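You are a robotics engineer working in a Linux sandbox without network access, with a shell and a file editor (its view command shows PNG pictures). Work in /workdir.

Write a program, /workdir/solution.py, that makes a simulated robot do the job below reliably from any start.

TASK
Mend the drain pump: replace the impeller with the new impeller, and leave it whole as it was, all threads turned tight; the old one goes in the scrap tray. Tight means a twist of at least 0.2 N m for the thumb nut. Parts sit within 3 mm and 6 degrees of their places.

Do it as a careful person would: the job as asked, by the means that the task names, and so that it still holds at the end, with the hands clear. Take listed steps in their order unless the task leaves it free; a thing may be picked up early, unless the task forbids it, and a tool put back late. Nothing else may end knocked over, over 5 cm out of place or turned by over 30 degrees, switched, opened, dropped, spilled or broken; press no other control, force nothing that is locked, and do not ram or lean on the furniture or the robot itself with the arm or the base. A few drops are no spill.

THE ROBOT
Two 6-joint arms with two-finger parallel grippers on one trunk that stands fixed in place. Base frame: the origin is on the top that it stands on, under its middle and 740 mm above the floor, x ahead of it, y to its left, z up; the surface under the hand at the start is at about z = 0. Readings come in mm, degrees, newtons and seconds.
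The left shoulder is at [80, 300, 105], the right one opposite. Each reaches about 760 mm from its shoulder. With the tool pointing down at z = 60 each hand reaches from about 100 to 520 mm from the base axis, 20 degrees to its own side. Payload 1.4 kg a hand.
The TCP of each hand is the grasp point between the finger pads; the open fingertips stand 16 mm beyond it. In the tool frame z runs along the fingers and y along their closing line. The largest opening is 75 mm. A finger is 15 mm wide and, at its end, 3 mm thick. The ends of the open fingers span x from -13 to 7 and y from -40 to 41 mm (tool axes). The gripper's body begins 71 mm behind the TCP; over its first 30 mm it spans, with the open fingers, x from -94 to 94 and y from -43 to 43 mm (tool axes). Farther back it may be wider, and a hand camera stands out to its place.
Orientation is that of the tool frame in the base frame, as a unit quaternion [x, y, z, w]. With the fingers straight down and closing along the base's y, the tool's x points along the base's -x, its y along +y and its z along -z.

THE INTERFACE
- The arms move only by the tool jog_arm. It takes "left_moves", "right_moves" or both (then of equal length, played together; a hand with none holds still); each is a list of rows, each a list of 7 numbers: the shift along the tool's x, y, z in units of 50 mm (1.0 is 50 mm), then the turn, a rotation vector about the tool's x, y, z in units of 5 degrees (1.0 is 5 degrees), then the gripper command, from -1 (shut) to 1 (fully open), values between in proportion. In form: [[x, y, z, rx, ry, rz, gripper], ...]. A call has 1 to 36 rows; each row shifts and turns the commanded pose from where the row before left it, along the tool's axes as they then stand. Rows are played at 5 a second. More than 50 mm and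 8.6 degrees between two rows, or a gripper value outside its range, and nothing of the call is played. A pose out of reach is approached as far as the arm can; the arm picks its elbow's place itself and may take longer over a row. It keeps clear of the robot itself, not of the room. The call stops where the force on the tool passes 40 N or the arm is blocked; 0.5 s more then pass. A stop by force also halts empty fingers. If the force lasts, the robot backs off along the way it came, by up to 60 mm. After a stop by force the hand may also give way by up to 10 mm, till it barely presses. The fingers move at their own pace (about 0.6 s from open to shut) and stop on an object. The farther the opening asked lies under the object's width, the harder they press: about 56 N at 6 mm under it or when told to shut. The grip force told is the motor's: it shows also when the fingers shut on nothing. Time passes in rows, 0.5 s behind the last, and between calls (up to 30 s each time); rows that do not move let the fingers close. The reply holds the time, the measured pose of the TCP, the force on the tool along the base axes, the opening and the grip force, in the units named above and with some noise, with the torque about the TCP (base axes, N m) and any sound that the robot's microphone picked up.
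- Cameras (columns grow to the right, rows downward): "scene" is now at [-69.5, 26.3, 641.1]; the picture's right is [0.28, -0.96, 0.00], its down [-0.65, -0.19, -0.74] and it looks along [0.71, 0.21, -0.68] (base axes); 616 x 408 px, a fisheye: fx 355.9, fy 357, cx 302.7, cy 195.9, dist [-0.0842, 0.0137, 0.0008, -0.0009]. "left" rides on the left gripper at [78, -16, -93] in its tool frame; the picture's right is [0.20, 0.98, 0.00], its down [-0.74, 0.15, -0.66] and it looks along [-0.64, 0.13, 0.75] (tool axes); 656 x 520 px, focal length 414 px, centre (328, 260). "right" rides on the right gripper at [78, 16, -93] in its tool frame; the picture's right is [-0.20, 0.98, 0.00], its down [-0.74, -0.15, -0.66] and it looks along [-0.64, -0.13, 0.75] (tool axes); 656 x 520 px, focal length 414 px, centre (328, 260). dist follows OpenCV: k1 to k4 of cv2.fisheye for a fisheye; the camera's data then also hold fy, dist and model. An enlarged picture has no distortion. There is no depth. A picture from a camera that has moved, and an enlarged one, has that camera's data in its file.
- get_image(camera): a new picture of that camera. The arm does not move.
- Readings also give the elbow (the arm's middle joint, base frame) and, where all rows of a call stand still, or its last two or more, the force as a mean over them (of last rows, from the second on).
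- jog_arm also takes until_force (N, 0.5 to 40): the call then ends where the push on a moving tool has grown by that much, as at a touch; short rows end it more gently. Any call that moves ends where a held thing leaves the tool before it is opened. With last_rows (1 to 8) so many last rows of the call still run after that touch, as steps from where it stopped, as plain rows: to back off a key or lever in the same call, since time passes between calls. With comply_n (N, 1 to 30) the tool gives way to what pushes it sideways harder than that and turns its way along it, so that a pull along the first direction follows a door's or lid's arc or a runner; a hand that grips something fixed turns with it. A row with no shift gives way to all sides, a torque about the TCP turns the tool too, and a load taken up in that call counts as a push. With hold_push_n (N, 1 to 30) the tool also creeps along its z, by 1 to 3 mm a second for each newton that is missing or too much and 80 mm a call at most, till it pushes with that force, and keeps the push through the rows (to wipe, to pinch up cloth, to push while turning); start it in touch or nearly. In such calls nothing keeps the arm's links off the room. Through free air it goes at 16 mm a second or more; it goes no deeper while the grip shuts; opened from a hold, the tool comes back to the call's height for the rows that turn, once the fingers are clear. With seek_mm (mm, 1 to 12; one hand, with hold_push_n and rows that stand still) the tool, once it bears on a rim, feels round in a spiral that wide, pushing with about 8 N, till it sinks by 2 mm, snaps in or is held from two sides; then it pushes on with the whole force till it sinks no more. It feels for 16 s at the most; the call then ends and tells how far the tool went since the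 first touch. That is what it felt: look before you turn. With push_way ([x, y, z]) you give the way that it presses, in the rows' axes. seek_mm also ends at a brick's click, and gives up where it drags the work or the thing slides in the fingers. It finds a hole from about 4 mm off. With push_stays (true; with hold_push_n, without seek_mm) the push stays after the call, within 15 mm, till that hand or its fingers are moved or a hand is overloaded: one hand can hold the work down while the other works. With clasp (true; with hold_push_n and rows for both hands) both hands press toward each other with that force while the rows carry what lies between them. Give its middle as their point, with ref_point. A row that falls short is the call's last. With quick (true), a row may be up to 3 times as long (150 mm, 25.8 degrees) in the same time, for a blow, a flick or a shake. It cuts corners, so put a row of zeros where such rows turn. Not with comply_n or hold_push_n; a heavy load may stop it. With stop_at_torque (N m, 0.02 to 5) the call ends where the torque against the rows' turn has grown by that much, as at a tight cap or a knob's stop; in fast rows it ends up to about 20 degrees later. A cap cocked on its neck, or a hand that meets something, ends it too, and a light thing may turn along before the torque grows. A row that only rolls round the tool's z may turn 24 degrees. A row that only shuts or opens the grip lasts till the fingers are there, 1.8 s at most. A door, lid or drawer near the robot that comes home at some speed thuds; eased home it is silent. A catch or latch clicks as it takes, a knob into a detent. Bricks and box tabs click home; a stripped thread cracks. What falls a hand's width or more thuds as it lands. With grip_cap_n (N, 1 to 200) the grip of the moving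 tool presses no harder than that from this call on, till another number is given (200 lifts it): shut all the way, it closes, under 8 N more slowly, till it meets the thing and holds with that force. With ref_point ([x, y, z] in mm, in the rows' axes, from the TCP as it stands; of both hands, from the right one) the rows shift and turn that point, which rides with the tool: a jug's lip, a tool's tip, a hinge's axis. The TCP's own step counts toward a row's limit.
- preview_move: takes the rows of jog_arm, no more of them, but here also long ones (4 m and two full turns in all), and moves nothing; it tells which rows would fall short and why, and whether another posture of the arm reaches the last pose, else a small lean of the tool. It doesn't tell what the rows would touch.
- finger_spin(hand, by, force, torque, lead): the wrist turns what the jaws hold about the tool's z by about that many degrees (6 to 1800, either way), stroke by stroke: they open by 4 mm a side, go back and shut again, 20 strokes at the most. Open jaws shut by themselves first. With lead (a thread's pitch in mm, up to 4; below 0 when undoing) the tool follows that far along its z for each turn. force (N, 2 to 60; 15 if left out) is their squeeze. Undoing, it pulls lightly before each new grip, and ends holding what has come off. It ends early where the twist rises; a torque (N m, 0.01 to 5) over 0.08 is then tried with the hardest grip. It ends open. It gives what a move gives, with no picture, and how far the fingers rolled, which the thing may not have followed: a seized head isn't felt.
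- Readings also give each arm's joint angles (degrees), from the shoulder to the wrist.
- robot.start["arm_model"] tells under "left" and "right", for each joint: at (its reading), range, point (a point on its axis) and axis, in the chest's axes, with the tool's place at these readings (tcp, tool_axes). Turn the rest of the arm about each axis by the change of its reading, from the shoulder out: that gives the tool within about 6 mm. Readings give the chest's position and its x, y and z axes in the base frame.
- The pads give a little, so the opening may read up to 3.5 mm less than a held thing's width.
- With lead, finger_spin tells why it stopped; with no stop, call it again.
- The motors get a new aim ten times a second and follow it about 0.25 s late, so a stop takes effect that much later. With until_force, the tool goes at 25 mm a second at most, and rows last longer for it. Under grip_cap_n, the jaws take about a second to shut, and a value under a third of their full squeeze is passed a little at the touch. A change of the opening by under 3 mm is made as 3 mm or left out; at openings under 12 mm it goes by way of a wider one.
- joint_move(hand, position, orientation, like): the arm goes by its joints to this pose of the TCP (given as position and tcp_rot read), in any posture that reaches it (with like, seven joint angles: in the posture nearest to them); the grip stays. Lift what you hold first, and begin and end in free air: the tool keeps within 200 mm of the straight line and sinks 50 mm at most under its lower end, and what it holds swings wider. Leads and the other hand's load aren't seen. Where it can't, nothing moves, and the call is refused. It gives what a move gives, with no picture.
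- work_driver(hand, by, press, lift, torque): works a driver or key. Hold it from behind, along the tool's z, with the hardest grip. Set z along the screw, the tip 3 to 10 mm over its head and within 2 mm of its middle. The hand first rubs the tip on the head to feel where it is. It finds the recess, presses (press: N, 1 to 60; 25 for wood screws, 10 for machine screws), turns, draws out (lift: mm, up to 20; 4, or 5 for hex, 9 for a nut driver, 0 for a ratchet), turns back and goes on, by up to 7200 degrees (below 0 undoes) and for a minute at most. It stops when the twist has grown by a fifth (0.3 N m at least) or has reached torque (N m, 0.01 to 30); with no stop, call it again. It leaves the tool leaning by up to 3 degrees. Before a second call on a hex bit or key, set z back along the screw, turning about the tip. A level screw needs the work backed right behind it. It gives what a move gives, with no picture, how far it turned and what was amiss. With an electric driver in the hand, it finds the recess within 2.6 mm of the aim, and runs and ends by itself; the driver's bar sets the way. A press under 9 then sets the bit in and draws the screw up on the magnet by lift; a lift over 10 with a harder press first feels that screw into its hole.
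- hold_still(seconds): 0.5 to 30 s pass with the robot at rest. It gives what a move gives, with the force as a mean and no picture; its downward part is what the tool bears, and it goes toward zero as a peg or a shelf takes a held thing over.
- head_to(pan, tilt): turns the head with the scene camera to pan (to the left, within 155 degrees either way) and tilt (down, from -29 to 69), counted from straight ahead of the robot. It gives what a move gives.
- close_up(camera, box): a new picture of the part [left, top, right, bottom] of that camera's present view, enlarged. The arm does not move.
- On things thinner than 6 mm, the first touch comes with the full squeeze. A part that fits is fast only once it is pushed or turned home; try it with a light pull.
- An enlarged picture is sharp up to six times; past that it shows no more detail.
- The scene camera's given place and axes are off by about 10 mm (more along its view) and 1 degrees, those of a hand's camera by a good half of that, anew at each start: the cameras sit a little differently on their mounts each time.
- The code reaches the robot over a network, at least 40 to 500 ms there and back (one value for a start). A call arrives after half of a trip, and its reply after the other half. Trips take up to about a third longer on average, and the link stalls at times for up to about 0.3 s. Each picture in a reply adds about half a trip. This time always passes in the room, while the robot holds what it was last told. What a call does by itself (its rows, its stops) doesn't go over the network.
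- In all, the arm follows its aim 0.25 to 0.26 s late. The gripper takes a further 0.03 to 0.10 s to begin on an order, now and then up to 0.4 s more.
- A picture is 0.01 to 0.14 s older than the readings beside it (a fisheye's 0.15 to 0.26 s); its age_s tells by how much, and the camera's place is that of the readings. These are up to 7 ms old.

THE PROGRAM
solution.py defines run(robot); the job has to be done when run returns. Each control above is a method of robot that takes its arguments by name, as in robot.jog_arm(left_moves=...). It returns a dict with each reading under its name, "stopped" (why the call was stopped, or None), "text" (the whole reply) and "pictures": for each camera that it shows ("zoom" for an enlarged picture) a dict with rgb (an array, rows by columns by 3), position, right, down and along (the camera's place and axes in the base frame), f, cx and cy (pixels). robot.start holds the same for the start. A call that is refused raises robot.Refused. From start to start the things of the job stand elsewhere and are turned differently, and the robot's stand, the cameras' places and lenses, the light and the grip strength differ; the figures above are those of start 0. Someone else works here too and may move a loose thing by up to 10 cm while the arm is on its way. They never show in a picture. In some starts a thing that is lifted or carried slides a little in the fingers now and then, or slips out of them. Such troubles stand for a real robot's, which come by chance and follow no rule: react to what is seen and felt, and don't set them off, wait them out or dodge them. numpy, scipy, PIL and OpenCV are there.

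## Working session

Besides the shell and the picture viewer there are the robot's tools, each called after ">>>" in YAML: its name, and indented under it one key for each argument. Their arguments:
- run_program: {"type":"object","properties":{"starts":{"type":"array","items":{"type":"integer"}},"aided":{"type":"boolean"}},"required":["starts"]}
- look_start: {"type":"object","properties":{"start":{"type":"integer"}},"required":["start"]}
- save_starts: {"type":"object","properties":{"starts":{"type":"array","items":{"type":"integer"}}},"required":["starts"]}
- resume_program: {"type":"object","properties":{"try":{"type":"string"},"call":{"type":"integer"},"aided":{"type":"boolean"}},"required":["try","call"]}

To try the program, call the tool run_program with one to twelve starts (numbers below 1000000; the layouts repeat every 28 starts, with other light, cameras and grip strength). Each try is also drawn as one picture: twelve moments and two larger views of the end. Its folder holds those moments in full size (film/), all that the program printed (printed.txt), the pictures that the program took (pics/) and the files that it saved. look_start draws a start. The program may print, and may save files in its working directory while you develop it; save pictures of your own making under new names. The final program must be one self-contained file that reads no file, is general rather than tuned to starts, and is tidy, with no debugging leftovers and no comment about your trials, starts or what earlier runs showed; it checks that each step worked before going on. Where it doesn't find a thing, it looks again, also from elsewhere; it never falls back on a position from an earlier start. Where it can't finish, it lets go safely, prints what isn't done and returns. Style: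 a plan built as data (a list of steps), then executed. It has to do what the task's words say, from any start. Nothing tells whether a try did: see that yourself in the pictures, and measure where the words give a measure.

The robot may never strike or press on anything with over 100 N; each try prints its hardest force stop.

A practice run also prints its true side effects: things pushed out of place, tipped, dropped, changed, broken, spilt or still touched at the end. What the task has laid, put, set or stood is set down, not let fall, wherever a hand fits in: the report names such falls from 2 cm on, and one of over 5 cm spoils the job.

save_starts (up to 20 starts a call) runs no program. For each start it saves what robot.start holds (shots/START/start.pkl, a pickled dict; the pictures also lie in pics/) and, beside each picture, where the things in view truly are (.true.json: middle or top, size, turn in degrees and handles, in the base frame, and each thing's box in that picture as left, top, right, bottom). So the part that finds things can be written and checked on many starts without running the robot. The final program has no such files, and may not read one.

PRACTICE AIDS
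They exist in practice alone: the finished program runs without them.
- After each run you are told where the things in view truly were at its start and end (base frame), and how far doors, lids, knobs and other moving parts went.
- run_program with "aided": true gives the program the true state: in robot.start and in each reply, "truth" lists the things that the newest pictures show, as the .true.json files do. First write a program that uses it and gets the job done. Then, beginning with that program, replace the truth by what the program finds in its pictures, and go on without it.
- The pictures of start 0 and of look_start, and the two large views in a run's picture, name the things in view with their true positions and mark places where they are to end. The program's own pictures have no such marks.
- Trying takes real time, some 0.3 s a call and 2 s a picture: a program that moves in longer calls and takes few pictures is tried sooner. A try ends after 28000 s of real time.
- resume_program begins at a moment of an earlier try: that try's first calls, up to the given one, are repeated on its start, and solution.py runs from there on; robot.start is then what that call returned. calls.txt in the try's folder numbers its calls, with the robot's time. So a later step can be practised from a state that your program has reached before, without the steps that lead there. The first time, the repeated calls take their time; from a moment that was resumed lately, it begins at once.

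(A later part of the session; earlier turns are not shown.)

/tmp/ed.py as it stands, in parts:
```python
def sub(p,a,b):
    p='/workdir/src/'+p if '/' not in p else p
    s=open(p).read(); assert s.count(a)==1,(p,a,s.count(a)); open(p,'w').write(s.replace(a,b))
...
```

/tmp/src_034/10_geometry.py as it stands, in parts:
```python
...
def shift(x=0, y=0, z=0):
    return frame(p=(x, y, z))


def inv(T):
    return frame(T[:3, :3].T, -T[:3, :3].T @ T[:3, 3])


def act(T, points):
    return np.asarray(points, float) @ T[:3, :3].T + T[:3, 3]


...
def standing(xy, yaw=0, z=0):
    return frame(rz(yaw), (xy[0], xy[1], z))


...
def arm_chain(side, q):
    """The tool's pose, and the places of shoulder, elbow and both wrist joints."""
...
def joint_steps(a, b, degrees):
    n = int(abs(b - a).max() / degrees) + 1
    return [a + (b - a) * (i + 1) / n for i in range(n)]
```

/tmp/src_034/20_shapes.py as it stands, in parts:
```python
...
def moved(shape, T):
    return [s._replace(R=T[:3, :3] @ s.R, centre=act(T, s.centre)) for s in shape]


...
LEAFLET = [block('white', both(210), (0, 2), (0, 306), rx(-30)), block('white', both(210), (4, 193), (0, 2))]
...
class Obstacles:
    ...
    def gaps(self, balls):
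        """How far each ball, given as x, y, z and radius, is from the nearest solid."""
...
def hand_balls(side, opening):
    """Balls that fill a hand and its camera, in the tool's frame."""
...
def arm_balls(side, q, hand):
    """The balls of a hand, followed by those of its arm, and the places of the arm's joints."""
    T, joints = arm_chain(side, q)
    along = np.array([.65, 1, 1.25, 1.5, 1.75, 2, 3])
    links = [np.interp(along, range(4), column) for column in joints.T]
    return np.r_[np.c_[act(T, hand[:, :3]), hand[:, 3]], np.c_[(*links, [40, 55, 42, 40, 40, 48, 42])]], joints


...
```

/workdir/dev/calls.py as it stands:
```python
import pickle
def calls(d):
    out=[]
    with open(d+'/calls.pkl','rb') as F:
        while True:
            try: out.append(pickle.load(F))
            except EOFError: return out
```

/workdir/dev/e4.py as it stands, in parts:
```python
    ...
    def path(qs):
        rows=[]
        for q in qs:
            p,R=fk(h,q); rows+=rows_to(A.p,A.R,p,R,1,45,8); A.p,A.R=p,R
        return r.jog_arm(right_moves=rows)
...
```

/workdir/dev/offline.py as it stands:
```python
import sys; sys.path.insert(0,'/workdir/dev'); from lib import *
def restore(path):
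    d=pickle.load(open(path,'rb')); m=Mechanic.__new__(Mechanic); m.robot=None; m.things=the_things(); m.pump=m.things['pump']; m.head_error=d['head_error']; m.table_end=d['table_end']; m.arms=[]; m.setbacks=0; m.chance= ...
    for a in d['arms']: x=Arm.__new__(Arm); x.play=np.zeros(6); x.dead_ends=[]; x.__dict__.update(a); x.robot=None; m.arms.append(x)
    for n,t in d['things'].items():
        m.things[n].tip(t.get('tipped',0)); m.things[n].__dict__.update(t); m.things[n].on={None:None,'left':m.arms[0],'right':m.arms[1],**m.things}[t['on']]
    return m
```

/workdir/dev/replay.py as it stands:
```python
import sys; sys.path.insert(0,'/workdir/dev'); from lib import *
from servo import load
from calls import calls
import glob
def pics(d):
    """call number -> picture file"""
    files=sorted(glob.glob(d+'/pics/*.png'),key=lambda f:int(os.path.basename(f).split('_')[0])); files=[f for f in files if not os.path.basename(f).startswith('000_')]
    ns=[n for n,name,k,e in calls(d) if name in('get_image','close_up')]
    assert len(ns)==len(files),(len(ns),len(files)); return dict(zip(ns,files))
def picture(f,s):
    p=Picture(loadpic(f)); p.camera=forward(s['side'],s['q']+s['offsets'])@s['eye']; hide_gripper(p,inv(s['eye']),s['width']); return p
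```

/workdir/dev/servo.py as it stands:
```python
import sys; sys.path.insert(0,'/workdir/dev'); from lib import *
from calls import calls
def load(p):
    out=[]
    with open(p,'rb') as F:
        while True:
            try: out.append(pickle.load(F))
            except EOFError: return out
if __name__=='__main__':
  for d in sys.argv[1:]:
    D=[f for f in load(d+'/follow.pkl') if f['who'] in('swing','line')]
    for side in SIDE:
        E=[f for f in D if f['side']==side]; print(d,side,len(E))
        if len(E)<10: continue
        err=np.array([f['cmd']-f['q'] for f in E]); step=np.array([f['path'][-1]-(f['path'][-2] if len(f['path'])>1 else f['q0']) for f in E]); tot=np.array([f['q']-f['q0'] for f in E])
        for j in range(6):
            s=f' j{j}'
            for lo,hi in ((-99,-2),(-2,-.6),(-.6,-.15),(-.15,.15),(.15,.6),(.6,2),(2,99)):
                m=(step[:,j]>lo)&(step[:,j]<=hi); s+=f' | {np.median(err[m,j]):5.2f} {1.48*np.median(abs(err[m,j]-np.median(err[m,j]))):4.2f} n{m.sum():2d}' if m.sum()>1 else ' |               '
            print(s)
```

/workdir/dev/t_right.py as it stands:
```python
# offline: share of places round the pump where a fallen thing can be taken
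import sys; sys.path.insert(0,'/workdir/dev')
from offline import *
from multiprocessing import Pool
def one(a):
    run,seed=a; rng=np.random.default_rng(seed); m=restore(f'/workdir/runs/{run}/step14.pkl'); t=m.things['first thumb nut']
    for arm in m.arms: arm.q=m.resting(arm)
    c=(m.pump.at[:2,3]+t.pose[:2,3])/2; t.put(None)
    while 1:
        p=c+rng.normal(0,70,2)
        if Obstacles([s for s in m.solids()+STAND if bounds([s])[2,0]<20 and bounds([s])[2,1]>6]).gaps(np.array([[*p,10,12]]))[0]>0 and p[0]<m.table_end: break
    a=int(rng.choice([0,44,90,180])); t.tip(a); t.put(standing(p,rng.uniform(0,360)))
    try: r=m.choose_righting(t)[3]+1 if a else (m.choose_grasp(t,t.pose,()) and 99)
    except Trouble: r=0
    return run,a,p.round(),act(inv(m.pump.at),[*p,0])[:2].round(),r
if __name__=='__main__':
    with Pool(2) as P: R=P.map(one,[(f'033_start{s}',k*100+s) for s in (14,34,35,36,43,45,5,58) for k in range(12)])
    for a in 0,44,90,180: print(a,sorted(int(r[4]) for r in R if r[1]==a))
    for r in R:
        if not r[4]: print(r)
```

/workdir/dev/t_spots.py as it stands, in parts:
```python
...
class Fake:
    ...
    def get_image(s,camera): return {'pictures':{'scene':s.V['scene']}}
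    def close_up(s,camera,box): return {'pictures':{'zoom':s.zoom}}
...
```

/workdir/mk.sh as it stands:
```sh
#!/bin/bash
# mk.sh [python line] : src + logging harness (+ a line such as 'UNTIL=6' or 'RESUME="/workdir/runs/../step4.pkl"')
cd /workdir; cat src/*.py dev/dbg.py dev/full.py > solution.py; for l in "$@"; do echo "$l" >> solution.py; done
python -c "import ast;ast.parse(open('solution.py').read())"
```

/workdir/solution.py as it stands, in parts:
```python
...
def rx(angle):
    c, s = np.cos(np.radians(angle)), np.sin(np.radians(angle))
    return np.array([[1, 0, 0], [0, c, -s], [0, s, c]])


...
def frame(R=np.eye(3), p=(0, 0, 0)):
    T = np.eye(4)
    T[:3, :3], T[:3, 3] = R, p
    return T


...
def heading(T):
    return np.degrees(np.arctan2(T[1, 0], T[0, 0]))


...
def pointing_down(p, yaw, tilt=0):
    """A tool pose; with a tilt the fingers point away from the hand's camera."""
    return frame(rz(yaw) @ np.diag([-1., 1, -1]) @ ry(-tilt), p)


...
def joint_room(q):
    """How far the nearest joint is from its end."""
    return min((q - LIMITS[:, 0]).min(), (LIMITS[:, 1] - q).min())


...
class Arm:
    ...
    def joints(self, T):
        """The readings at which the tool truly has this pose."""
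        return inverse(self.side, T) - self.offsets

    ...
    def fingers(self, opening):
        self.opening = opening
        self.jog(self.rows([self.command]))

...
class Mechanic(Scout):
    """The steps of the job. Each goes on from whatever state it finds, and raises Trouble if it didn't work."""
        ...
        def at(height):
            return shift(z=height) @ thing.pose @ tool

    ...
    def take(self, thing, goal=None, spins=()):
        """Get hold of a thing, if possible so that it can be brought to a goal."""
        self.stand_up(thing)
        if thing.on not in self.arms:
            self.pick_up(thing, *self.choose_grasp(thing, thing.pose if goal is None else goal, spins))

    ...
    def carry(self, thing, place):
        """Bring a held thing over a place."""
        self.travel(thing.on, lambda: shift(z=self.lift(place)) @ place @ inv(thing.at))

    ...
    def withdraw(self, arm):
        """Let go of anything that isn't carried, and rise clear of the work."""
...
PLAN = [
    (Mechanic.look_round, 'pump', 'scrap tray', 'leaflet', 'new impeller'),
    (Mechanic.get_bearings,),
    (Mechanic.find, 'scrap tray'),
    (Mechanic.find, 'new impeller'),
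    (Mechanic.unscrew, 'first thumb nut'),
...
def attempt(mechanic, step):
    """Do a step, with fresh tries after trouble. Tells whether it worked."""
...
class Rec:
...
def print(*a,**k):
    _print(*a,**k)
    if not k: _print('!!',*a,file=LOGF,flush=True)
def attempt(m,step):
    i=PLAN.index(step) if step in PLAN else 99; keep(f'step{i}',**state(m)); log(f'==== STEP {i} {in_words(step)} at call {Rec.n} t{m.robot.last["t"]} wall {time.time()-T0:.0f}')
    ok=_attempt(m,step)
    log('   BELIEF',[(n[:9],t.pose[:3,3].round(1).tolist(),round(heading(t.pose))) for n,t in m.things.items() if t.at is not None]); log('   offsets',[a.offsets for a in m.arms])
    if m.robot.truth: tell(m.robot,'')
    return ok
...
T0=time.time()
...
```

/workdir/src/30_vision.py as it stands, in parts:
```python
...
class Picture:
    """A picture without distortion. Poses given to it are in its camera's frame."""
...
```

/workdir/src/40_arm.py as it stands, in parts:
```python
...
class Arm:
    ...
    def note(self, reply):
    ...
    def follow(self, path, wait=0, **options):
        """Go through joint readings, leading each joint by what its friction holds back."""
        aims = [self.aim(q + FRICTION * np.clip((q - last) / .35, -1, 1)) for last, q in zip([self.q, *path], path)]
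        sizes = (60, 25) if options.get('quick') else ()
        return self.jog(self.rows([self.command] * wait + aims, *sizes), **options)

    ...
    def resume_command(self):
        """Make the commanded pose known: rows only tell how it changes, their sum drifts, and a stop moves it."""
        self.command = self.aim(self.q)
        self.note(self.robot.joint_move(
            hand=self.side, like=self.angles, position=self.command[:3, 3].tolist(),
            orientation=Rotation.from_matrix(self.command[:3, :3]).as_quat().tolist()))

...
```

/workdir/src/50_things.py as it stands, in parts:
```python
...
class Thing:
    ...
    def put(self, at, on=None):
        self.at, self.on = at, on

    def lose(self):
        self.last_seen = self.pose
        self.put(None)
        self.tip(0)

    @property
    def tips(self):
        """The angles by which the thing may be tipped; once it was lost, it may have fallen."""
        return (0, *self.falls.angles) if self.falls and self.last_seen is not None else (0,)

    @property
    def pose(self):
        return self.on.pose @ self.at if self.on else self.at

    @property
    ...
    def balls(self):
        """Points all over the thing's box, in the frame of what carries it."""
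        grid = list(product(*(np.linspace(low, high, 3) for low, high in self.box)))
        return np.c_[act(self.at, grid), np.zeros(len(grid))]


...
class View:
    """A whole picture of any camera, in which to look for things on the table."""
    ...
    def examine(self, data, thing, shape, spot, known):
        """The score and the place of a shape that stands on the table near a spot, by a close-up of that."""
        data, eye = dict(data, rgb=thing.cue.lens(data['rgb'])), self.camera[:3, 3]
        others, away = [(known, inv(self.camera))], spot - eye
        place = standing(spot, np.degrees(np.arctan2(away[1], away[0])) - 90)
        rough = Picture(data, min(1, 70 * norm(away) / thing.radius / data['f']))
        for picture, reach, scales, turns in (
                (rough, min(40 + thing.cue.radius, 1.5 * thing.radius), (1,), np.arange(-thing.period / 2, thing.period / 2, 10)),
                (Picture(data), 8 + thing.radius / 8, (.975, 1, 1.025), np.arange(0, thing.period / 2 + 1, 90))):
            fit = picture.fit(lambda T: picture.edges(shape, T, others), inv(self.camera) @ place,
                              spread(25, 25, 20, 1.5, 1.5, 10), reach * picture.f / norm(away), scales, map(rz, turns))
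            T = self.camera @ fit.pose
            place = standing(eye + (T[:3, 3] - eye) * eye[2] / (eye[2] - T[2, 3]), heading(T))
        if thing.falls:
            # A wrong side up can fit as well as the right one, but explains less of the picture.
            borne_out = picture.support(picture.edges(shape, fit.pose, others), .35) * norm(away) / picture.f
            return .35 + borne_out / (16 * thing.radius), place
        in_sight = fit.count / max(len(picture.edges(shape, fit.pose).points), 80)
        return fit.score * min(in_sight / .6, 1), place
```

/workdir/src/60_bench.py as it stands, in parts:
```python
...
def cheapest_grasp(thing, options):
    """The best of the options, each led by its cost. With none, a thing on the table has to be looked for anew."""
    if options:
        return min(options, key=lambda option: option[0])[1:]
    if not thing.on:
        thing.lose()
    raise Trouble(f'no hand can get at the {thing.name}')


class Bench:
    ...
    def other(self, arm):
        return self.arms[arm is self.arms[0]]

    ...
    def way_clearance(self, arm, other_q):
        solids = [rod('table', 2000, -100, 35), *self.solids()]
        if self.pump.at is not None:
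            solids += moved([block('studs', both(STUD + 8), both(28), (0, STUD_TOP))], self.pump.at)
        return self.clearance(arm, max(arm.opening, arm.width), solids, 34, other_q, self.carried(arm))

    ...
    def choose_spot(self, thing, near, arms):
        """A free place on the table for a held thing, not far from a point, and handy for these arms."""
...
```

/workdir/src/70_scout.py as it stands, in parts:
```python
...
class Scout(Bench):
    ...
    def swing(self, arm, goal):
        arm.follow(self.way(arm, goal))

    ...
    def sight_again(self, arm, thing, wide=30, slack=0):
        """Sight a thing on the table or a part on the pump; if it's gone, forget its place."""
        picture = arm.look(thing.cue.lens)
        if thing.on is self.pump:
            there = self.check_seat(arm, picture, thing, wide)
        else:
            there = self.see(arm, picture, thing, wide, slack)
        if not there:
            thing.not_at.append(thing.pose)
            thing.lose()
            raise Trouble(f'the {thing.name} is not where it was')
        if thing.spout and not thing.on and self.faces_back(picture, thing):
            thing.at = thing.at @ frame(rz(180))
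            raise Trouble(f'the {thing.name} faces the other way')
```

```bash
cd /workdir && PYTHONPATH=dev python - <<'EOF'
from ed import *
f='src/50_things.py'
sub(f,"borne_out / (16 * thing.radius)","borne_out / (13 * thing.radius)")
sub(f,'''    @property
    def tips(self):''','''    def refute(self):
        self.not_at.append(self.pose)
        self.lose()

    @property
    def tips(self):''')
sub('src/70_scout.py','''            thing.not_at.append(thing.pose)
            thing.lose()
''','''            thing.refute()
''')
sub('src/60_bench.py','''    if not thing.on:
        thing.lose()
''','''    if not thing.on:
        thing.refute()
''')
EOF
cat > dev/drop.py <<'EOF'

def drop(m,t):
    m.take(t); arm=t.on; rng=np.random.default_rng(Rec.n)
    place=m.choose_spot(t,m.pump.at[:3,3]+rng.normal(0,120,3),m.arms); m.carry(t,place)
    for _ in range(60):
        T=pointing_down([*(place[:2,3]+rng.normal(0,15,2)),rng.uniform(60,150)],heading(arm.pose)-180+rng.uniform(-40,40),rng.uniform(-10,40))@frame(rx(rng.uniform(-50,50)))
        q=arm.joints(T)
        if joint_room(q)>4 and m.way_clearance(arm,m.other(arm).q)(q)>20: m.swing(arm,q); break
    arm.fingers(50); t.lose(); m.robot.hold_still(seconds=1); m.withdraw(arm)
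def run(robot):
    r=Rec(robot); m=Mechanic(r)
    for step in PLAN[:6]:
        if not attempt(m,step): print('GAVE UP'); return
    def tr():
        r.head_to(pan=0,tilt=60); r.get_image(camera='scene')
        return [(x['centre'],x['tilt']) for x in r.truth if x['name']==name.replace('first ','') and x['centre'][2]<60]
    for name in ['first thumb nut','first thumb nut','new impeller']*2:
        if time.time()-T0>3000: return
        if not attempt(m,(drop,name)): return
        if not attempt(m,(Mechanic.find,name)): print(tr()); return
        t=m.things[name]
        print(name,'seen tipped',t.tipped,t.pose[:2,3].round(),'truth',tr())
        if t.tipped:
            ok=attempt(m,(Mechanic.stand_up,name)); print('   stood up',ok,'truth',tr())
            if not ok: return
EOF
./mk.sh; cat dev/drop.py >> solution.py
```

```text
(no output)
```

>>> run_program:
  starts: [0,1,4,8,11,12,16,17]
  aided: true

```text
start 0: the program ran to its end; ended at 1123 s after 499 calls; force stops 0; side effects: none; picture: runs/035_start0/film.png
truly, at the start (base frame, mm): pump volute middle [250.0, 44.0, 80.0], turned -90.0 degrees; lint chamber middle [250.0, 57.0, 112.0], turned -90.0 degrees; new impeller middle [130.0, -131.0, 12.0], turned -48.0 degrees; thumb nut middle [250.0, 96.0, 132.0], turned -90.0 degrees; thumb nut middle [250.0, 4.0, 132.0], turned -90.0 degrees; scrap top [269.0, -249.0, 4.0], turned -51.0 degrees; scrap tray middle [269.0, -249.0, 11.0], turned -51.0 degrees; pump leaflet middle [521.0, 12.0, 133.0], turned -94.0 degrees
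truly, at the end (base frame, mm): seal ring middle [250.0, 50.0, 63.0], turned -90.0 degrees; pump volute middle [250.0, 44.0, 80.0], turned -90.0 degrees; lint chamber middle [250.0, 57.0, 112.0], turned -90.0 degrees; new impeller middle [132.0, -57.0, 12.0], turned 0.0 degrees; thumb nut middle [279.0, 276.0, 8.0], turned -103.0 degrees; thumb nut middle [250.0, 4.0, 132.0], turned -90.0 degrees; scrap tray middle [269.0, -249.0, 11.0], turned -51.0 degrees; pump leaflet middle [521.0, 12.0, 133.0], turned -94.0 degrees
first thumb nut seen tipped 180 [123.  19.] truth [([120.0, 28.0, 8.0], 180)]
   stood up True truth [([133.0, -22.0, 8.0], 0)]
first thumb nut seen tipped 44 [194.  56.] truth [([194.0, 54.0, 12.0], 158)]
stand up first thumb nut: the first thumb nut is not where it was
   stood up True truth [([194.0, 54.0, 12.0], 158)]
new impeller seen tipped 0 [166. -11.] truth [([162.0, -9.0, 12.0], 0)]
drop first thumb nut: the left arm cannot go on this way
first thumb nut seen tipped 90 [ 106. -102.] truth [([99.0, -100.0, 13.0], 90)]
   stood up True truth [([133.0, -105.0, 8.0], 0)]
first thumb nut seen tipped 90 [175. 216.] truth [([174.0, 208.0, 13.0], 90)]
   stood up True truth [([279.0, 276.0, 8.0], 0)]
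new impeller seen tipped 0 [138. -58.] truth [([132.0, -57.0, 12.0], 0)]

start 1: the program ran to its end; ended at 1418 s after 386 calls; force stops 0; side effects: none; picture: runs/035_start1/film.png
truly, at the start (base frame, mm): seal ring middle [250.0, 50.0, 62.0], turned -90.0 degrees; pump volute middle [250.0, 44.0, 80.0], turned -90.0 degrees; lint chamber middle [250.0, 57.0, 112.0], turned -90.0 degrees; new impeller middle [84.0, 70.0, 12.0], turned -54.0 degrees; thumb nut middle [250.0, 96.0, 132.0], turned -90.0 degrees; thumb nut middle [250.0, 4.0, 132.0], turned -90.0 degrees; scrap top [252.0, -119.0, 4.0], turned -104.0 degrees; scrap tray middle [252.0, -119.0, 11.0], turned -104.0 degrees; pump leaflet middle [527.0, 80.0, 133.0], turned -80.0 degrees
truly, at the end (base frame, mm): pump volute middle [250.0, 44.0, 80.0], turned -90.0 degrees; lint chamber middle [250.0, 57.0, 112.0], turned -90.0 degrees; new impeller middle [75.0, 86.0, 12.0], turned -24.0 degrees; thumb nut middle [106.0, -241.0, 13.0], turned 70.0 degrees; thumb nut middle [250.0, 4.0, 132.0], turned -90.0 degrees; scrap top [253.0, -119.0, 4.0], turned -104.0 degrees; scrap tray middle [253.0, -119.0, 11.0], turned -104.0 degrees; pump leaflet middle [527.0, 80.0, 133.0], turned -80.0 degrees
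first thumb nut seen tipped 180 [110.  46.] truth [([100.0, 47.0, 8.0], 180)]
   stood up True truth [([287.0, -370.0, 8.0], 0)]
first thumb nut seen tipped 90 [ 115. -246.] truth [([106.0, -241.0, 13.0], 90)]
stand up first thumb nut: no hand can get at the first thumb nut
stand up first thumb nut: no hand can get at the first thumb nut
stand up first thumb nut: no hand can get at the first thumb nut
stand up first thumb nut: no hand can get at the first thumb nut
stand up first thumb nut: no hand can get at the first thumb nut
stand up first thumb nut: no hand can get at the first thumb nut
stand up first thumb nut: no hand can get at the first thumb nut
stand up first thumb nut: no hand can get at the first thumb nut
stand up first thumb nut: no hand can get at the first thumb nut
stand up first thumb nut: no hand can get at the first thumb nut
stand up first thumb nut: no hand can get at the first thumb nut
stand up first thumb nut: no hand can get at the first thumb nut
   stood up False truth [([106.0, -241.0, 13.0], 90)]

start 4: the program ran to its end; ended at 1523 s after 655 calls; force stops 0; side effects: none; picture: runs/035_start4/film.png
truly, at the start (base frame, mm): seal ring middle [250.0, 0.0, 62.0], turned -90.0 degrees; pump volute middle [250.0, -6.0, 80.0], turned -90.0 degrees; lint chamber middle [250.0, 7.0, 112.0], turned -90.0 degrees; new impeller middle [96.0, -176.0, 12.0], turned -144.0 degrees; thumb nut middle [250.0, 46.0, 132.0], turned -90.0 degrees; thumb nut middle [250.0, -46.0, 132.0], turned -90.0 degrees; scrap top [277.0, -218.0, 4.0], turned -66.0 degrees; scrap tray middle [277.0, -218.0, 11.0], turned -66.0 degrees; pump leaflet middle [553.0, -126.0, 133.0], turned -84.0 degrees
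truly, at the end (base frame, mm): seal ring middle [250.0, 0.0, 63.0], turned -90.0 degrees; pump volute middle [250.0, -6.0, 80.0], turned -90.0 degrees; lint chamber middle [250.0, 7.0, 112.0], turned -90.0 degrees; new impeller middle [71.0, -35.0, 12.0], turned -53.0 degrees; thumb nut middle [258.0, 207.0, 8.0], turned 42.0 degrees; scrap top [274.0, -222.0, 4.0], turned -65.0 degrees; scrap tray middle [274.0, -222.0, 11.0], turned -65.0 degrees; pump leaflet middle [553.0, -126.0, 133.0], turned -84.0 degrees
first thumb nut seen tipped 180 [156. -18.] truth [([156.0, -13.0, 8.0], 180)]
stand up first thumb nut: the first thumb nut is not where it was
   stood up True truth [([284.0, 257.0, 8.0], 0)]
first thumb nut seen tipped 180 [245. 128.] truth [([263.0, 134.0, 8.0], 180)]
   stood up True truth [([266.0, 263.0, 8.0], 0)]
drop new impeller: the new impeller has to be taken another way
drop new impeller: it found no way there; nothing moved
drop new impeller: the left hand is caught
new impeller seen tipped 0 [115. -37.] truth [([111.0, -29.0, 12.0], 0)]
first thumb nut seen tipped 90 [136.  -3.] truth [([138.0, 5.0, 13.0], 90)]
   stood up True truth [([276.0, 242.0, 8.0], 0)]
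first thumb nut seen tipped 180 [ -21. -140.] truth [([6.0, -123.0, 8.0], 180)]
stand up first thumb nut: the first thumb nut is not where it was
stand up first thumb nut: the first thumb nut is not where it was
stand up first thumb nut: the first thumb nut is not where it was
stand up first thumb nut: the first thumb nut is not where it was
stand up first thumb nut: the first thumb nut is not where it was
stand up first thumb nut: the right arm cannot go on this way
stand up first thumb nut: the right arm cannot go on this way
stand up first thumb nut: the left arm has no clear way
stand up first thumb nut: the first thumb nut does not come down as it should
stand up first thumb nut: stopped in row 36 (left hand): the held thing left the tool; the commanded pose is now the measured one
   stood up True truth [([258.0, 207.0, 8.0], 0)]
drop new impeller: the new impeller is not where it was
new impeller seen tipped 0 [ 79. -34.] truth [([71.0, -35.0, 12.0], 0)]

start 8: the program ran to its end; ended at 880 s after 376 calls; force stops 0; side effects: none; picture: runs/035_start8/film.png
truly, at the start (base frame, mm): pump volute middle [250.0, 44.0, 80.0], turned -90.0 degrees; lint chamber middle [250.0, 57.0, 112.0], turned -90.0 degrees; new impeller middle [82.0, -53.0, 12.0], turned 31.0 degrees; thumb nut middle [250.0, 96.0, 132.0], turned -90.0 degrees; thumb nut middle [250.0, 4.0, 132.0], turned -90.0 degrees; scrap top [251.0, -133.0, 4.0], turned -96.0 degrees; pump leaflet middle [512.0, 72.0, 133.0], turned -103.0 degrees; scrap tray middle [251.0, -133.0, 11.0], turned -96.0 degrees
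truly, at the end (base frame, mm): seal ring middle [250.0, 50.0, 63.0], turned -90.0 degrees; pump volute middle [250.0, 44.0, 80.0], turned -90.0 degrees; lint chamber middle [250.0, 57.0, 112.0], turned -90.0 degrees; new impeller middle [92.0, -38.0, 12.0], turned -79.0 degrees; thumb nut middle [96.0, 45.0, 8.0], turned 8.0 degrees; thumb nut middle [250.0, 4.0, 132.0], turned -90.0 degrees; scrap top [251.0, -133.0, 4.0], turned -96.0 degrees; scrap tray middle [251.0, -133.0, 11.0], turned -96.0 degrees; pump leaflet middle [512.0, 72.0, 133.0], turned -103.0 degrees
first thumb nut seen tipped 90 [124.  13.] truth [([122.0, 13.0, 13.0], 90)]
   stood up True truth [([294.0, 293.0, 8.0], 0)]
first thumb nut seen tipped 180 [146.  89.] truth []
   stood up True truth [([317.0, -364.0, 8.0], 0)]
new impeller seen tipped 0 [151.  53.] truth [([149.0, 50.0, 12.0], 0)]
first thumb nut seen tipped 0 [135.  40.] truth [([135.0, 21.0, 8.0], 0)]
first thumb nut seen tipped 0 [87. 42.] truth [([96.0, 45.0, 8.0], 0)]
drop new impeller: the new impeller is not where it was
new impeller seen tipped 0 [ 94. -35.] truth [([92.0, -38.0, 12.0], 0)]

start 11: the program ran to its end; ended at 1299 s after 615 calls; force stops 0; side effects: none; picture: runs/035_start11/film.png
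truly, at the start (base frame, mm): pump volute middle [250.0, 44.0, 80.0], turned -90.0 degrees; lint chamber middle [250.0, 57.0, 112.0], turned -90.0 degrees; new impeller middle [251.0, -79.0, 12.0], turned -7.0 degrees; thumb nut middle [250.0, 96.0, 132.0], turned -90.0 degrees; thumb nut middle [250.0, 4.0, 132.0], turned -90.0 degrees; scrap top [248.0, -233.0, 4.0], turned -79.0 degrees; scrap tray middle [248.0, -233.0, 11.0], turned -79.0 degrees; pump leaflet middle [413.0, 69.0, 133.0], turned -89.0 degrees
truly, at the end (base frame, mm): seal ring middle [250.0, 50.0, 63.0], turned -90.0 degrees; pump volute middle [250.0, 44.0, 80.0], turned -90.0 degrees; lint chamber middle [250.0, 57.0, 112.0], turned -90.0 degrees; new impeller middle [126.0, 20.0, 12.0], turned 119.0 degrees; thumb nut middle [158.0, -90.0, 8.0], turned 133.0 degrees; thumb nut middle [250.0, 4.0, 132.0], turned -99.0 degrees; scrap top [248.0, -233.0, 4.0], turned -79.0 degrees; scrap tray middle [248.0, -233.0, 11.0], turned -79.0 degrees; pump leaflet middle [413.0, 69.0, 133.0], turned -89.0 degrees
first thumb nut seen tipped 44 [231. -26.] truth [([225.0, -41.0, 10.0], 39)]
stand up first thumb nut: the first thumb nut is not in the fingers as it should be
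stand up first thumb nut: the right arm cannot go on this way
   stood up True truth [([122.0, -75.0, 8.0], 0)]
first thumb nut seen tipped 180 [142.  22.] truth []
stand up first thumb nut: the first thumb nut is not where it was
   stood up True truth [([115.0, -78.0, 8.0], 0)]
drop new impeller: the new impeller is not where it was
new impeller seen tipped 0 [128.  68.] truth [([136.0, 74.0, 12.0], 0)]
first thumb nut seen tipped 0 [128. -37.] truth [([134.0, -27.0, 8.0], 0)]
first thumb nut seen tipped 180 [113. -14.] truth [([110.0, -1.0, 8.0], 180)]
   stood up True truth [([158.0, -90.0, 8.0], 0)]
new impeller seen tipped 0 [127.  12.] truth [([126.0, 20.0, 12.0], 0)]

start 12: the program ran to its end; ended at 1130 s after 350 calls; force stops 0; side effects: none; picture: runs/035_start12/film.png
truly, at the start (base frame, mm): pump volute middle [250.0, 44.0, 80.0], turned -90.0 degrees; lint chamber middle [250.0, 57.0, 112.0], turned -90.0 degrees; new impeller middle [119.0, 102.0, 12.0], turned 35.0 degrees; thumb nut middle [250.0, 96.0, 132.0], turned -90.0 degrees; thumb nut middle [250.0, 4.0, 132.0], turned -90.0 degrees; scrap top [178.0, -109.0, 4.0], turned -76.0 degrees; pump leaflet middle [519.0, 79.0, 133.0], turned -79.0 degrees; scrap tray middle [178.0, -109.0, 11.0], turned -76.0 degrees
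truly, at the end (base frame, mm): seal ring middle [250.0, 50.0, 63.0], turned -90.0 degrees; pump volute middle [250.0, 44.0, 80.0], turned -90.0 degrees; lint chamber middle [250.0, 57.0, 112.0], turned -90.0 degrees; new impeller middle [88.0, -49.0, 12.0], turned 45.0 degrees; thumb nut middle [227.0, -3.0, 14.0], turned -57.0 degrees; thumb nut middle [250.0, 4.0, 132.0], turned -90.0 degrees; scrap top [178.0, -110.0, 4.0], turned -76.0 degrees; scrap tray middle [178.0, -110.0, 11.0], turned -76.0 degrees; pump leaflet middle [519.0, 79.0, 133.0], turned -79.0 degrees
first thumb nut seen tipped 0 [119.  32.] truth [([121.0, 41.0, 8.0], 0)]
first thumb nut seen tipped 0 [236.  -1.] truth [([227.0, -3.0, 14.0], 0)]
new impeller seen tipped 0 [ 84. -52.] truth [([88.0, -49.0, 12.0], 0)]
drop first thumb nut: no hand can get at the first thumb nut
drop first thumb nut: no hand can get at the first thumb nut
drop first thumb nut: no hand can get at the first thumb nut
drop first thumb nut: no hand can get at the first thumb nut
drop first thumb nut: no hand can get at the first thumb nut
drop first thumb nut: no hand can get at the first thumb nut
drop first thumb nut: no hand can get at the first thumb nut
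drop first thumb nut: no hand can get at the first thumb nut
drop first thumb nut: no hand can get at the first thumb nut
drop first thumb nut: no hand can get at the first thumb nut
drop first thumb nut: no hand can get at the first thumb nut
drop first thumb nut: no hand can get at the first thumb nut

start 16: the program ran to its end; ended at 955 s after 513 calls; force stops 0; side effects: none; picture: runs/035_start16/film.png
truly, at the start (base frame, mm): pump volute middle [200.0, -156.0, 80.0], turned -90.0 degrees; lint chamber middle [200.0, -143.0, 112.0], turned -90.0 degrees; new impeller middle [250.0, -290.0, 12.0], turned -11.0 degrees; thumb nut middle [200.0, -104.0, 132.0], turned -90.0 degrees; thumb nut middle [200.0, -196.0, 132.0], turned -90.0 degrees; scrap tray middle [185.0, -436.0, 11.0], turned -75.0 degrees; pump leaflet middle [436.0, -43.0, 133.0], turned -98.0 degrees
truly, at the end (base frame, mm): seal ring middle [200.0, -150.0, 63.0], turned -90.0 degrees; pump volute middle [200.0, -156.0, 80.0], turned -90.0 degrees; lint chamber middle [200.0, -143.0, 112.0], turned -90.0 degrees; new impeller middle [294.0, -83.0, 12.0], turned 141.0 degrees; thumb nut middle [200.0, -196.0, 132.0], turned -90.0 degrees; scrap top [185.0, -436.0, 4.0], turned -75.0 degrees; scrap tray middle [185.0, -436.0, 11.0], turned -75.0 degrees; pump leaflet middle [436.0, -43.0, 133.0], turned -98.0 degrees
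first thumb nut seen tipped 180 [113.  24.] truth [([102.0, 17.0, 8.0], 180)]
   stood up True truth [([199.0, 63.0, 8.0], 0)]
first thumb nut seen tipped 180 [276. -79.] truth [([263.0, -70.0, 8.0], 180)]
   stood up True truth [([157.0, 50.0, 8.0], 0)]
new impeller seen tipped 0 [279.  69.] truth [([260.0, 71.0, 12.0], 0)]
first thumb nut seen tipped 180 [ 90. -51.] truth [([79.0, -65.0, 8.0], 180)]
   stood up True truth [([155.0, 86.0, 8.0], 0)]
first thumb nut seen tipped 180 [281.  -2.] truth []
   stood up True truth [([295.0, 328.0, 8.0], 0)]
new impeller seen tipped 0 [326. -74.] truth [([294.0, -83.0, 12.0], 0)]

start 17: the program ran to its end; ended at 1483 s after 602 calls; force stops 0; side effects: none; picture: runs/035_start17/film.png
truly, at the start (base frame, mm): pump volute middle [200.0, -6.0, 80.0], turned -90.0 degrees; lint chamber middle [200.0, 7.0, 112.0], turned -90.0 degrees; new impeller middle [61.0, -107.0, 12.0], turned -130.0 degrees; thumb nut middle [200.0, 46.0, 132.0], turned -90.0 degrees; thumb nut middle [200.0, -46.0, 132.0], turned -90.0 degrees; scrap top [171.0, -169.0, 4.0], turned -5.0 degrees; scrap tray middle [171.0, -169.0, 11.0], turned -5.0 degrees; pump leaflet middle [427.0, 25.0, 133.0], turned -91.0 degrees
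truly, at the end (base frame, mm): seal ring middle [200.0, 0.0, 63.0], turned -90.0 degrees; pump volute middle [200.0, -6.0, 80.0], turned -90.0 degrees; lint chamber middle [200.0, 7.0, 112.0], turned -90.0 degrees; new impeller middle [309.0, 57.0, 12.0], turned -121.0 degrees; thumb nut middle [316.0, -371.0, 8.0], turned -118.0 degrees; thumb nut middle [200.0, -46.0, 132.0], turned -90.0 degrees; scrap top [171.0, -169.0, 4.0], turned -5.0 degrees; scrap tray middle [171.0, -169.0, 11.0], turned -5.0 degrees; pump leaflet middle [434.0, 31.0, 133.0], turned -90.0 degrees
first thumb nut seen tipped 90 [ 79. -31.] truth [([79.0, -32.0, 13.0], 90)]
   stood up True truth [([280.0, -370.0, 8.0], 0)]
first thumb nut seen tipped 180 [64. 73.] truth [([60.0, 73.0, 8.0], 180)]
stand up first thumb nut: the left arm cannot go on this way
   stood up True truth [([261.0, -388.0, 8.0], 0)]
new impeller seen tipped 0 [ 82. -55.] truth [([84.0, -42.0, 12.0], 0)]
first thumb nut seen tipped 180 [ 96. 154.] truth [([94.0, 140.0, 8.0], 180)]
   stood up True truth [([286.0, 356.0, 8.0], 0)]
first thumb nut seen tipped 180 [138. -59.] truth [([126.0, -55.0, 8.0], 180)]
stand up first thumb nut: stopped in row 3 (right hand): the arm was blocked; the commanded pose is now the measured one
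stand up first thumb nut: stopped in row 4 (right hand): the arm was blocked; the commanded pose is now the measured one
   stood up True truth [([316.0, -371.0, 8.0], 0)]
new impeller seen tipped 0 [298.  28.] truth [([309.0, 57.0, 12.0], 0)]
```

```bash
cd /workdir; cat > dev/changes.py <<'EOF'
# when did a thing that should stay put move?
import sys; sys.path.insert(0,'/workdir/dev')
from calls import calls
import numpy as np
d=sys.argv[1]; last={}
for n,name,k,e in calls(d):
    for t in e.get('truth') or []:
        if 'centre' not in t or not any(w in t['name'] for w in sys.argv[2:]): continue
        key=t['name']+(str(round(t['centre'][1]/40)) if 'nut' in t['name'] else '')
        if 'nut' in t['name'] and t['centre'][2]<100: continue
        v=np.array([*t['centre'],t['yaw']])
        if key in last and abs(v-last[key][1]).max()>1.5: print(key,'between calls',last[key][0],n,last[key][1],v)
        last[key]=n,v
EOF
python dev/changes.py runs/035_start17 leaflet tray volute; python dev/changes.py runs/035_start4 leaflet tray volute; python dev/changes.py runs/035_start11 nut | tail -3; python dev/changes.py runs/034_start3 nut tray | tail -3; grep -n -B22 -A8 "arm was blocked; the" runs/035_start17/log.txt | grep -v "fit .* examine" | cut -c1-200 | head -70
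```

```text
pump leaflet between calls 526 527 [427.  25. 133. -91.] [429.  26. 133. -91.]
pump leaflet between calls 534 535 [429.  26. 133. -91.] [433.  30. 133. -90.]
scrap tray between calls 551 552 [ 277. -218.   11.  -66.] [ 274. -222.   11.  -65.]
thumb nut0 between calls 462 463 [250.   4. 132. -94.] [250.   4. 132. -96.]
thumb nut0 between calls 464 465 [250.   4. 132. -96.] [250.   4. 132. -98.]
thumb nut-2 between calls 246 574 [160. -88. 124. -19.] [122. -72. 132.  58.]
thumb nut0 between calls 298 364 [250.   4. 132. -90.] [250.   4. 132. -83.]
scrap tray between calls 298 364 [ 152. -140.   11.  171.] [ 149. -146.   11.  170.]
thumb nut2 between calls 101 414 [254.  92. 156.  85.] [134.  71. 114. 160.]
1259-  > search_view first thumb nut right  
1260-#521 close_up {'camera': 'right', 'box': [275, 168, 438, 331]}
1269-  < search_view 0.8490392847991488
1270-  > choose_righting first thumb nut
1271-  < choose_righting ['right', (array([ 3.,  0., 24.]), 180), 0, np.float64(74.0)]
1272-  > come_down right first thumb nut 
1273-#522 t1254.5 jog_ar r n27 [315.4, -342.4, 74.9] F [-0.3, -1.2, 3.4] [0.07, 0.11, -0.07] w 42.8 0.0 
1274-#523 t1255.8 joint_ r n0 [315.0, -342.7, 75.2] F [0.1, -0.8, 0.7] [-0.01, -0.02, -0.01] w 42.8 0.0 {'like': [18.0, 5.3, 0.0, 122.0, 61.9, 120.2, -70.4]}
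1275-#524 get_image {'camera': 'right'}
1276-   fit 524.1 sight score 0.31 n 65 moved [ 0.56 -1.05 -1.49  0.17 -0.11  0.17] sd [0.57 0.58 3.88 2.05 1.69 2.46] 0.1s
1277-   fit 524.2 sight score 0.88 n 72 moved [-4.64 -1.06 -1.43  0.3   0.28  0.07] sd [0.56 0.5  2.53 1.98 1.49 0.95] 0.9s
1278-#525 t1258.4 jog_ar r n2 [317.9, -346.2, 46.1] F [-0.5, 0.7, 2.4] [0.0, 0.05, -0.08] w 42.8 0.0 
1279-#526 get_image {'camera': 'right'}
1280-   fit 526.1 sight score 0.76 n 84 moved [ 0.21 -0.74 -0.22 -0.36 -0.06 -0.54] sd [0.45 0.36 1.51 1.35 1.18 0.88] 0.2s
1281:#527 t1260.7 jog_ar r n4 [320.7, -344.7, 40.9] F [0.5, 0.6, 0.1] [0.01, 0.02, 0.01] w 42.8 0.1  the right forearm leant on something, up to 12 N stops so far: 1 stopped in row 3 (right hand): the
1282-#528 t1261.9 joint_ r n0 [320.7, -344.6, 40.9] F [-0.1, 0.5, 0.3] [0.01, -0.01, -0.02] w 42.8 0.2 {'like': [17.2, 9.3, 0.0, 125.9, 52.9, 120.2, -71.2]} stops so far: 1
1283:!! stand up first thumb nut: stopped in row 3 (right hand): the arm was blocked; the commanded pose is now the measured one
1284-  > recover
1285-  > withdraw left
1286-  > withdraw right
1287-#529 t1263.4 jog_ar r n3 [320.6, -343.8, 68.5] F [0.1, -1.3, -2.1] [0.04, -0.06, 0.0] w 42.8 0.1  stops so far: 1
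1288-  > stand_up first thumb nut
1289-  > choose_righting first thumb nut
1290-  < choose_righting ['right', (array([ 3.,  0., 24.]), 180), 0, np.float64(74.0)]
1291-  > come_down right first thumb nut 
1292-#530 t1264.8 jog_ar r n1 [316.9, -346.3, 74.1] F [-1.1, 0.2, -3.3] [0.07, -0.05, 0.0] w 42.8 0.0  stops so far: 1
1293-#531 t1265.9 joint_ r n0 [317.1, -345.7, 73.6] F [0.0, -0.6, 0.7] [-0.01, 0.08, 0.0] w 42.8 0.1 {'like': [17.1, 5.9, 0.0, 121.7, 61.7, 120.4, -70.9]} stops so far: 1
1294-#532 get_image {'camera': 'right'}
1295-   fit 532.1 sight score 0.96 n 70 moved [-0.64  1.18 -0.22  0.07  0.09  0.37] sd [0.45 0.4  1.87 1.51 1.18 1.04] 0.1s
1296-#533 t1268.1 jog_ar r n2 [316.5, -346.8, 44.5] F [0.1, 1.4, 4.0] [-0.02, 0.08, -0.02] w 42.8 0.1  stops so far: 1
1297-#534 get_image {'camera': 'right'}
1298-   fit 534.1 sight score 0.89 n 78 moved [ 0.72 -1.33 -0.45 -0.32 -0.05 -0.31] sd [0.39 0.36 1.33 1.37 1.03 0.73] 0.2s
1299:#535 t1270.8 jog_ar r n4 [320.5, -346.6, 21.9] F [0.3, 0.1, 0.0] [0.02, -0.01, -0.01] w 42.8 0.0  the right forearm leant on something, up to 20 N stops so far: 2 stopped in row 4 (right hand): t
1300-#536 t1272.0 joint_ r n0 [320.5, -346.4, 22.0] F [0.6, 0.7, -1.2] [0.0, 0.03, 0.02] w 42.8 0.1 {'like': [16.9, 11.5, 0.0, 128.5, 47.5, 120.5, -70.8]} stops so far: 2
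1301:!! stand up first thumb nut: stopped in row 4 (right hand): the arm was blocked; the commanded pose is now the measured one
1302-  > recover
1303-  > withdraw left
1304-  > withdraw right
1305-#537 t1273.9 jog_ar r n5 [320.7, -346.2, 67.9] F [0.8, -0.2, -2.5] [0.04, -0.05, 0.01] w 42.8 0.1  stops so far: 2
1306-  > stand_up first thumb nut
1307-  > choose_righting first thumb nut
1308-  < choose_righting ['right', (array([ 3.,  0., 24.]), 180), 0, np.float64(74.0)]
1309-  > come_down right first thumb nut 
```

```bash
cd /workdir && cat > /tmp/a.py <<'EOF'
import sys,glob; sys.path.insert(0,'/workdir/dev')
from offline import *
from calls import calls
m=restore('runs/035_start17/step99.pkl'); L=m.things['leaflet']; print('belief',L.at[:3,3],heading(L.at), 'centre',act(L.at,(0,96.5,0)))
C={n:e for n,_,_,e in calls('runs/035_start17')}
tr=[t for t in C[524]['truth'] if 'leaflet' in t['name']]; print(tr)
true=standing(tr[0]['centre'],tr[0]['yaw'])@shift(y=-96.5) if tr else None
print('true',true[:3,3],heading(true))
arm=m.arms[1]
for n in 525,527,535:
    arm.note(C[n]); hand=hand_balls('right',42); balls,j=arm_balls('right',arm.q+arm.offsets,hand)
    for name,T in ('belief',L.at),('true',true):
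        g=Obstacles(moved(LEAFLET[:1],T)).gaps(balls); print(n,name,g.min().round(1),g.argmin()-len(hand),act(inv(T),balls[g.argmin(),:3]),arm.q,arm.offsets)
    print(act(inv(true),j))
print(C[527]['text'])
EOF
python /tmp/a.py; ls runs/035_start17/film | head -20; python - <<'EOF'
import sys; sys.path.insert(0,'/workdir/dev')
from replay import *
P=pics('/workdir/runs/035_start17'); print([(n,f[-14:]) for n,f in P.items() if 515<n<600 and 'scene' in f], P[526])
EOF
```

```text
belief [331.66  27.57   0.  ] -90.75772708369466 centre [428.16  26.3    0.  ]
[{'name': 'pump leaflet', 'centre': [427.0, 25.0, 133.0], 'size': [420.0, 193.0, 265.0], 'yaw': -91.0, 'tilt': 0, 'foot_top_z': [0.0, 265.0]}]
true [330.51  26.68   0.  ] -91.0
525 belief 50.5 -68 [265.92  18.72  49.12] [ 17.1    8.69 125.57  54.68 120.27 -71.57] [-1.42 -1.32  1.11  1.58  1.04 -1.01]
525 true 49.3 -68 [264.93  20.98  49.12] [ 17.1    8.69 125.57  54.68 120.27 -71.57] [-1.42 -1.32  1.11  1.58  1.04 -1.01]
[[ 325.62 -245.61  105.  ]
 [ 315.9  -213.17  366.82]
 [ 253.39   -4.52  239.59]
 [ 257.19  -17.21  166.79]]
527 belief 49.0 -68 [264.86  22.13  45.3 ] [ 17.17   9.33 125.95  52.85 120.14 -71.23] [-1.42 -1.32  1.11  1.58  1.17 -1.01]
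527 true 47.9 -68 [263.86  24.38  45.3 ] [ 17.17   9.33 125.95  52.85 120.14 -71.23] [-1.42 -1.32  1.11  1.58  1.17 -1.01]
[[ 325.59 -245.62  105.  ]
 [ 315.   -210.39  366.42]
 [ 252.93   -4.03  235.33]
 [ 256.45  -15.73  162.34]]
535 belief 46.5 -78 [272.13   4.21  64.97] [ 16.88  11.41 128.64  47.4  120.46 -70.91] [-1.16 -1.32  1.11  1.58  1.04 -1.01]
535 true 44.8 -78 [271.2    6.49  64.97] [ 16.88  11.41 128.64  47.4  120.46 -70.91] [-1.16 -1.32  1.11  1.58  1.04 -1.01]
[[ 325.6  -245.62  105.  ]
 [ 312.3  -201.32  364.92]
 [ 253.66   -6.09  216.35]
 [ 256.92  -16.97  143.22]]
t: 1260.7
left_position: [222.0, 397.4, 150.9]
left_tcp_rot: [-0.258, 0.962, 0.026, 0.085]
left_force: [0.8, 0.1, 0.9]
left_moment: [0.0, 0.03, -0.01]
left_width: 49.7
left_grip_force: 0.2
left_joint angles: [-30.7, -17.5, 0.0, 112.5, 74.8, 90.2, -0.8]
left_elbow: [8.9, 269.9, 357.0]
right_position: [320.7, -344.7, 40.9]
right_tcp_rot: [0.685, -0.678, 0.2, 0.179]
right_force: [0.5, 0.6, 0.1]
right_moment: [0.01, 0.02, 0.01]
right_width: 42.8
right_grip_force: 0.1
right_joint angles: [17.2, 9.3, 0.0, 125.9, 52.9, 120.2, -71.2]
right_elbow: [120.2, -281.0, 366.1]
right joints allow a turn about the tool's z of: [200.0, -40.0]
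the right forearm leant on something, up to 12 N
chest position: [0.2, -0.0, 105.0]
chest axes: [[1.0, 0.0, 0.0], [0.0, 1.0, 0.0], [0.0, 0.0, 1.0]]
head pan, tilt: [0.1, 59.9]
stops so far: 1
stopped in row 3 (right hand): the arm was blocked; the commanded pose is now the measured one
00_0s.png
01_63s.png
02_105s.png
03_172s.png
04_286s.png
05_433s.png
06_604s.png
07_784s.png
08_939s.png
09_1143s.png
10_1325s.png
11_1483s.png
[(569, '/620_scene.png')] /workdir/runs/035_start17/pics/576_right.png
```

View /workdir/runs/035_start17/film.png

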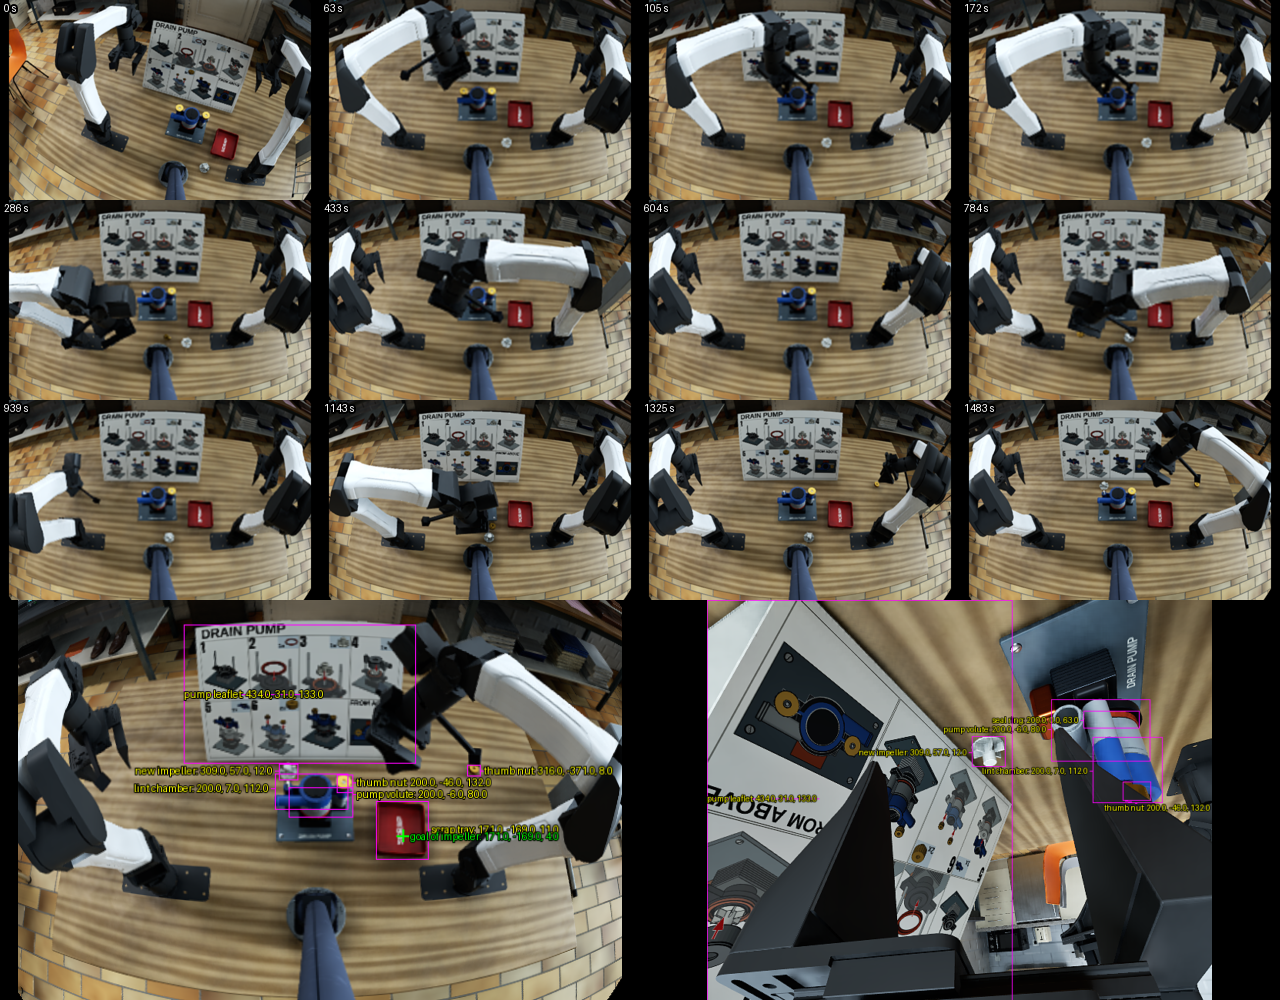

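```bash
cd /workdir && cat > solution.py <<'EOF'
EOF
./mk.sh; cat >> solution.py <<'EOF'

def run(robot):
    r=Rec(robot); m=Mechanic(r); out=[]
    L,R=m.arms
    for a in m.arms: a.resume_command()
    def shot(cam,arm,box=None):
        d=r.get_image(camera=cam)['pictures'][cam]
        v=View.__new__(View); v.data=d; v.camera=Picture(d).camera; v.size=np.array(d['rgb'].shape[1::-1]); v.robot=r; v.name=cam
        j=arm_chain(arm.side,arm.q)[1]
        z=v.close_up(j[3],230); out.append(dict(zoom=z,side=arm.side,q=arm.q.copy(),width=arm.width))
        z=v.close_up(j[1]*.6+j[2]*.4,260); out.append(dict(zoom=z,side=arm.side,q=arm.q.copy(),width=arm.width))
    def go(arm,q): arm.follow(joint_steps(arm.q,np.array(q,float),4)); r.hold_still(seconds=.5)
    go(L,[-20,-10,100,85,90,0])
    for q,pan,tilt in (([-50,0,85,85,90,0],-35,25),([-10,10,80,85,90,0],-35,25),([-10,10,80,30,120,-70],-35,25),([40,-20,100,85,120,-70],-50,25)):
        go(R,q); r.head_to(pan=pan,tilt=tilt); shot('scene',R)
    pickle.dump(out,open('arm.pkl','wb'))
EOF
```

```text
(no output)
```

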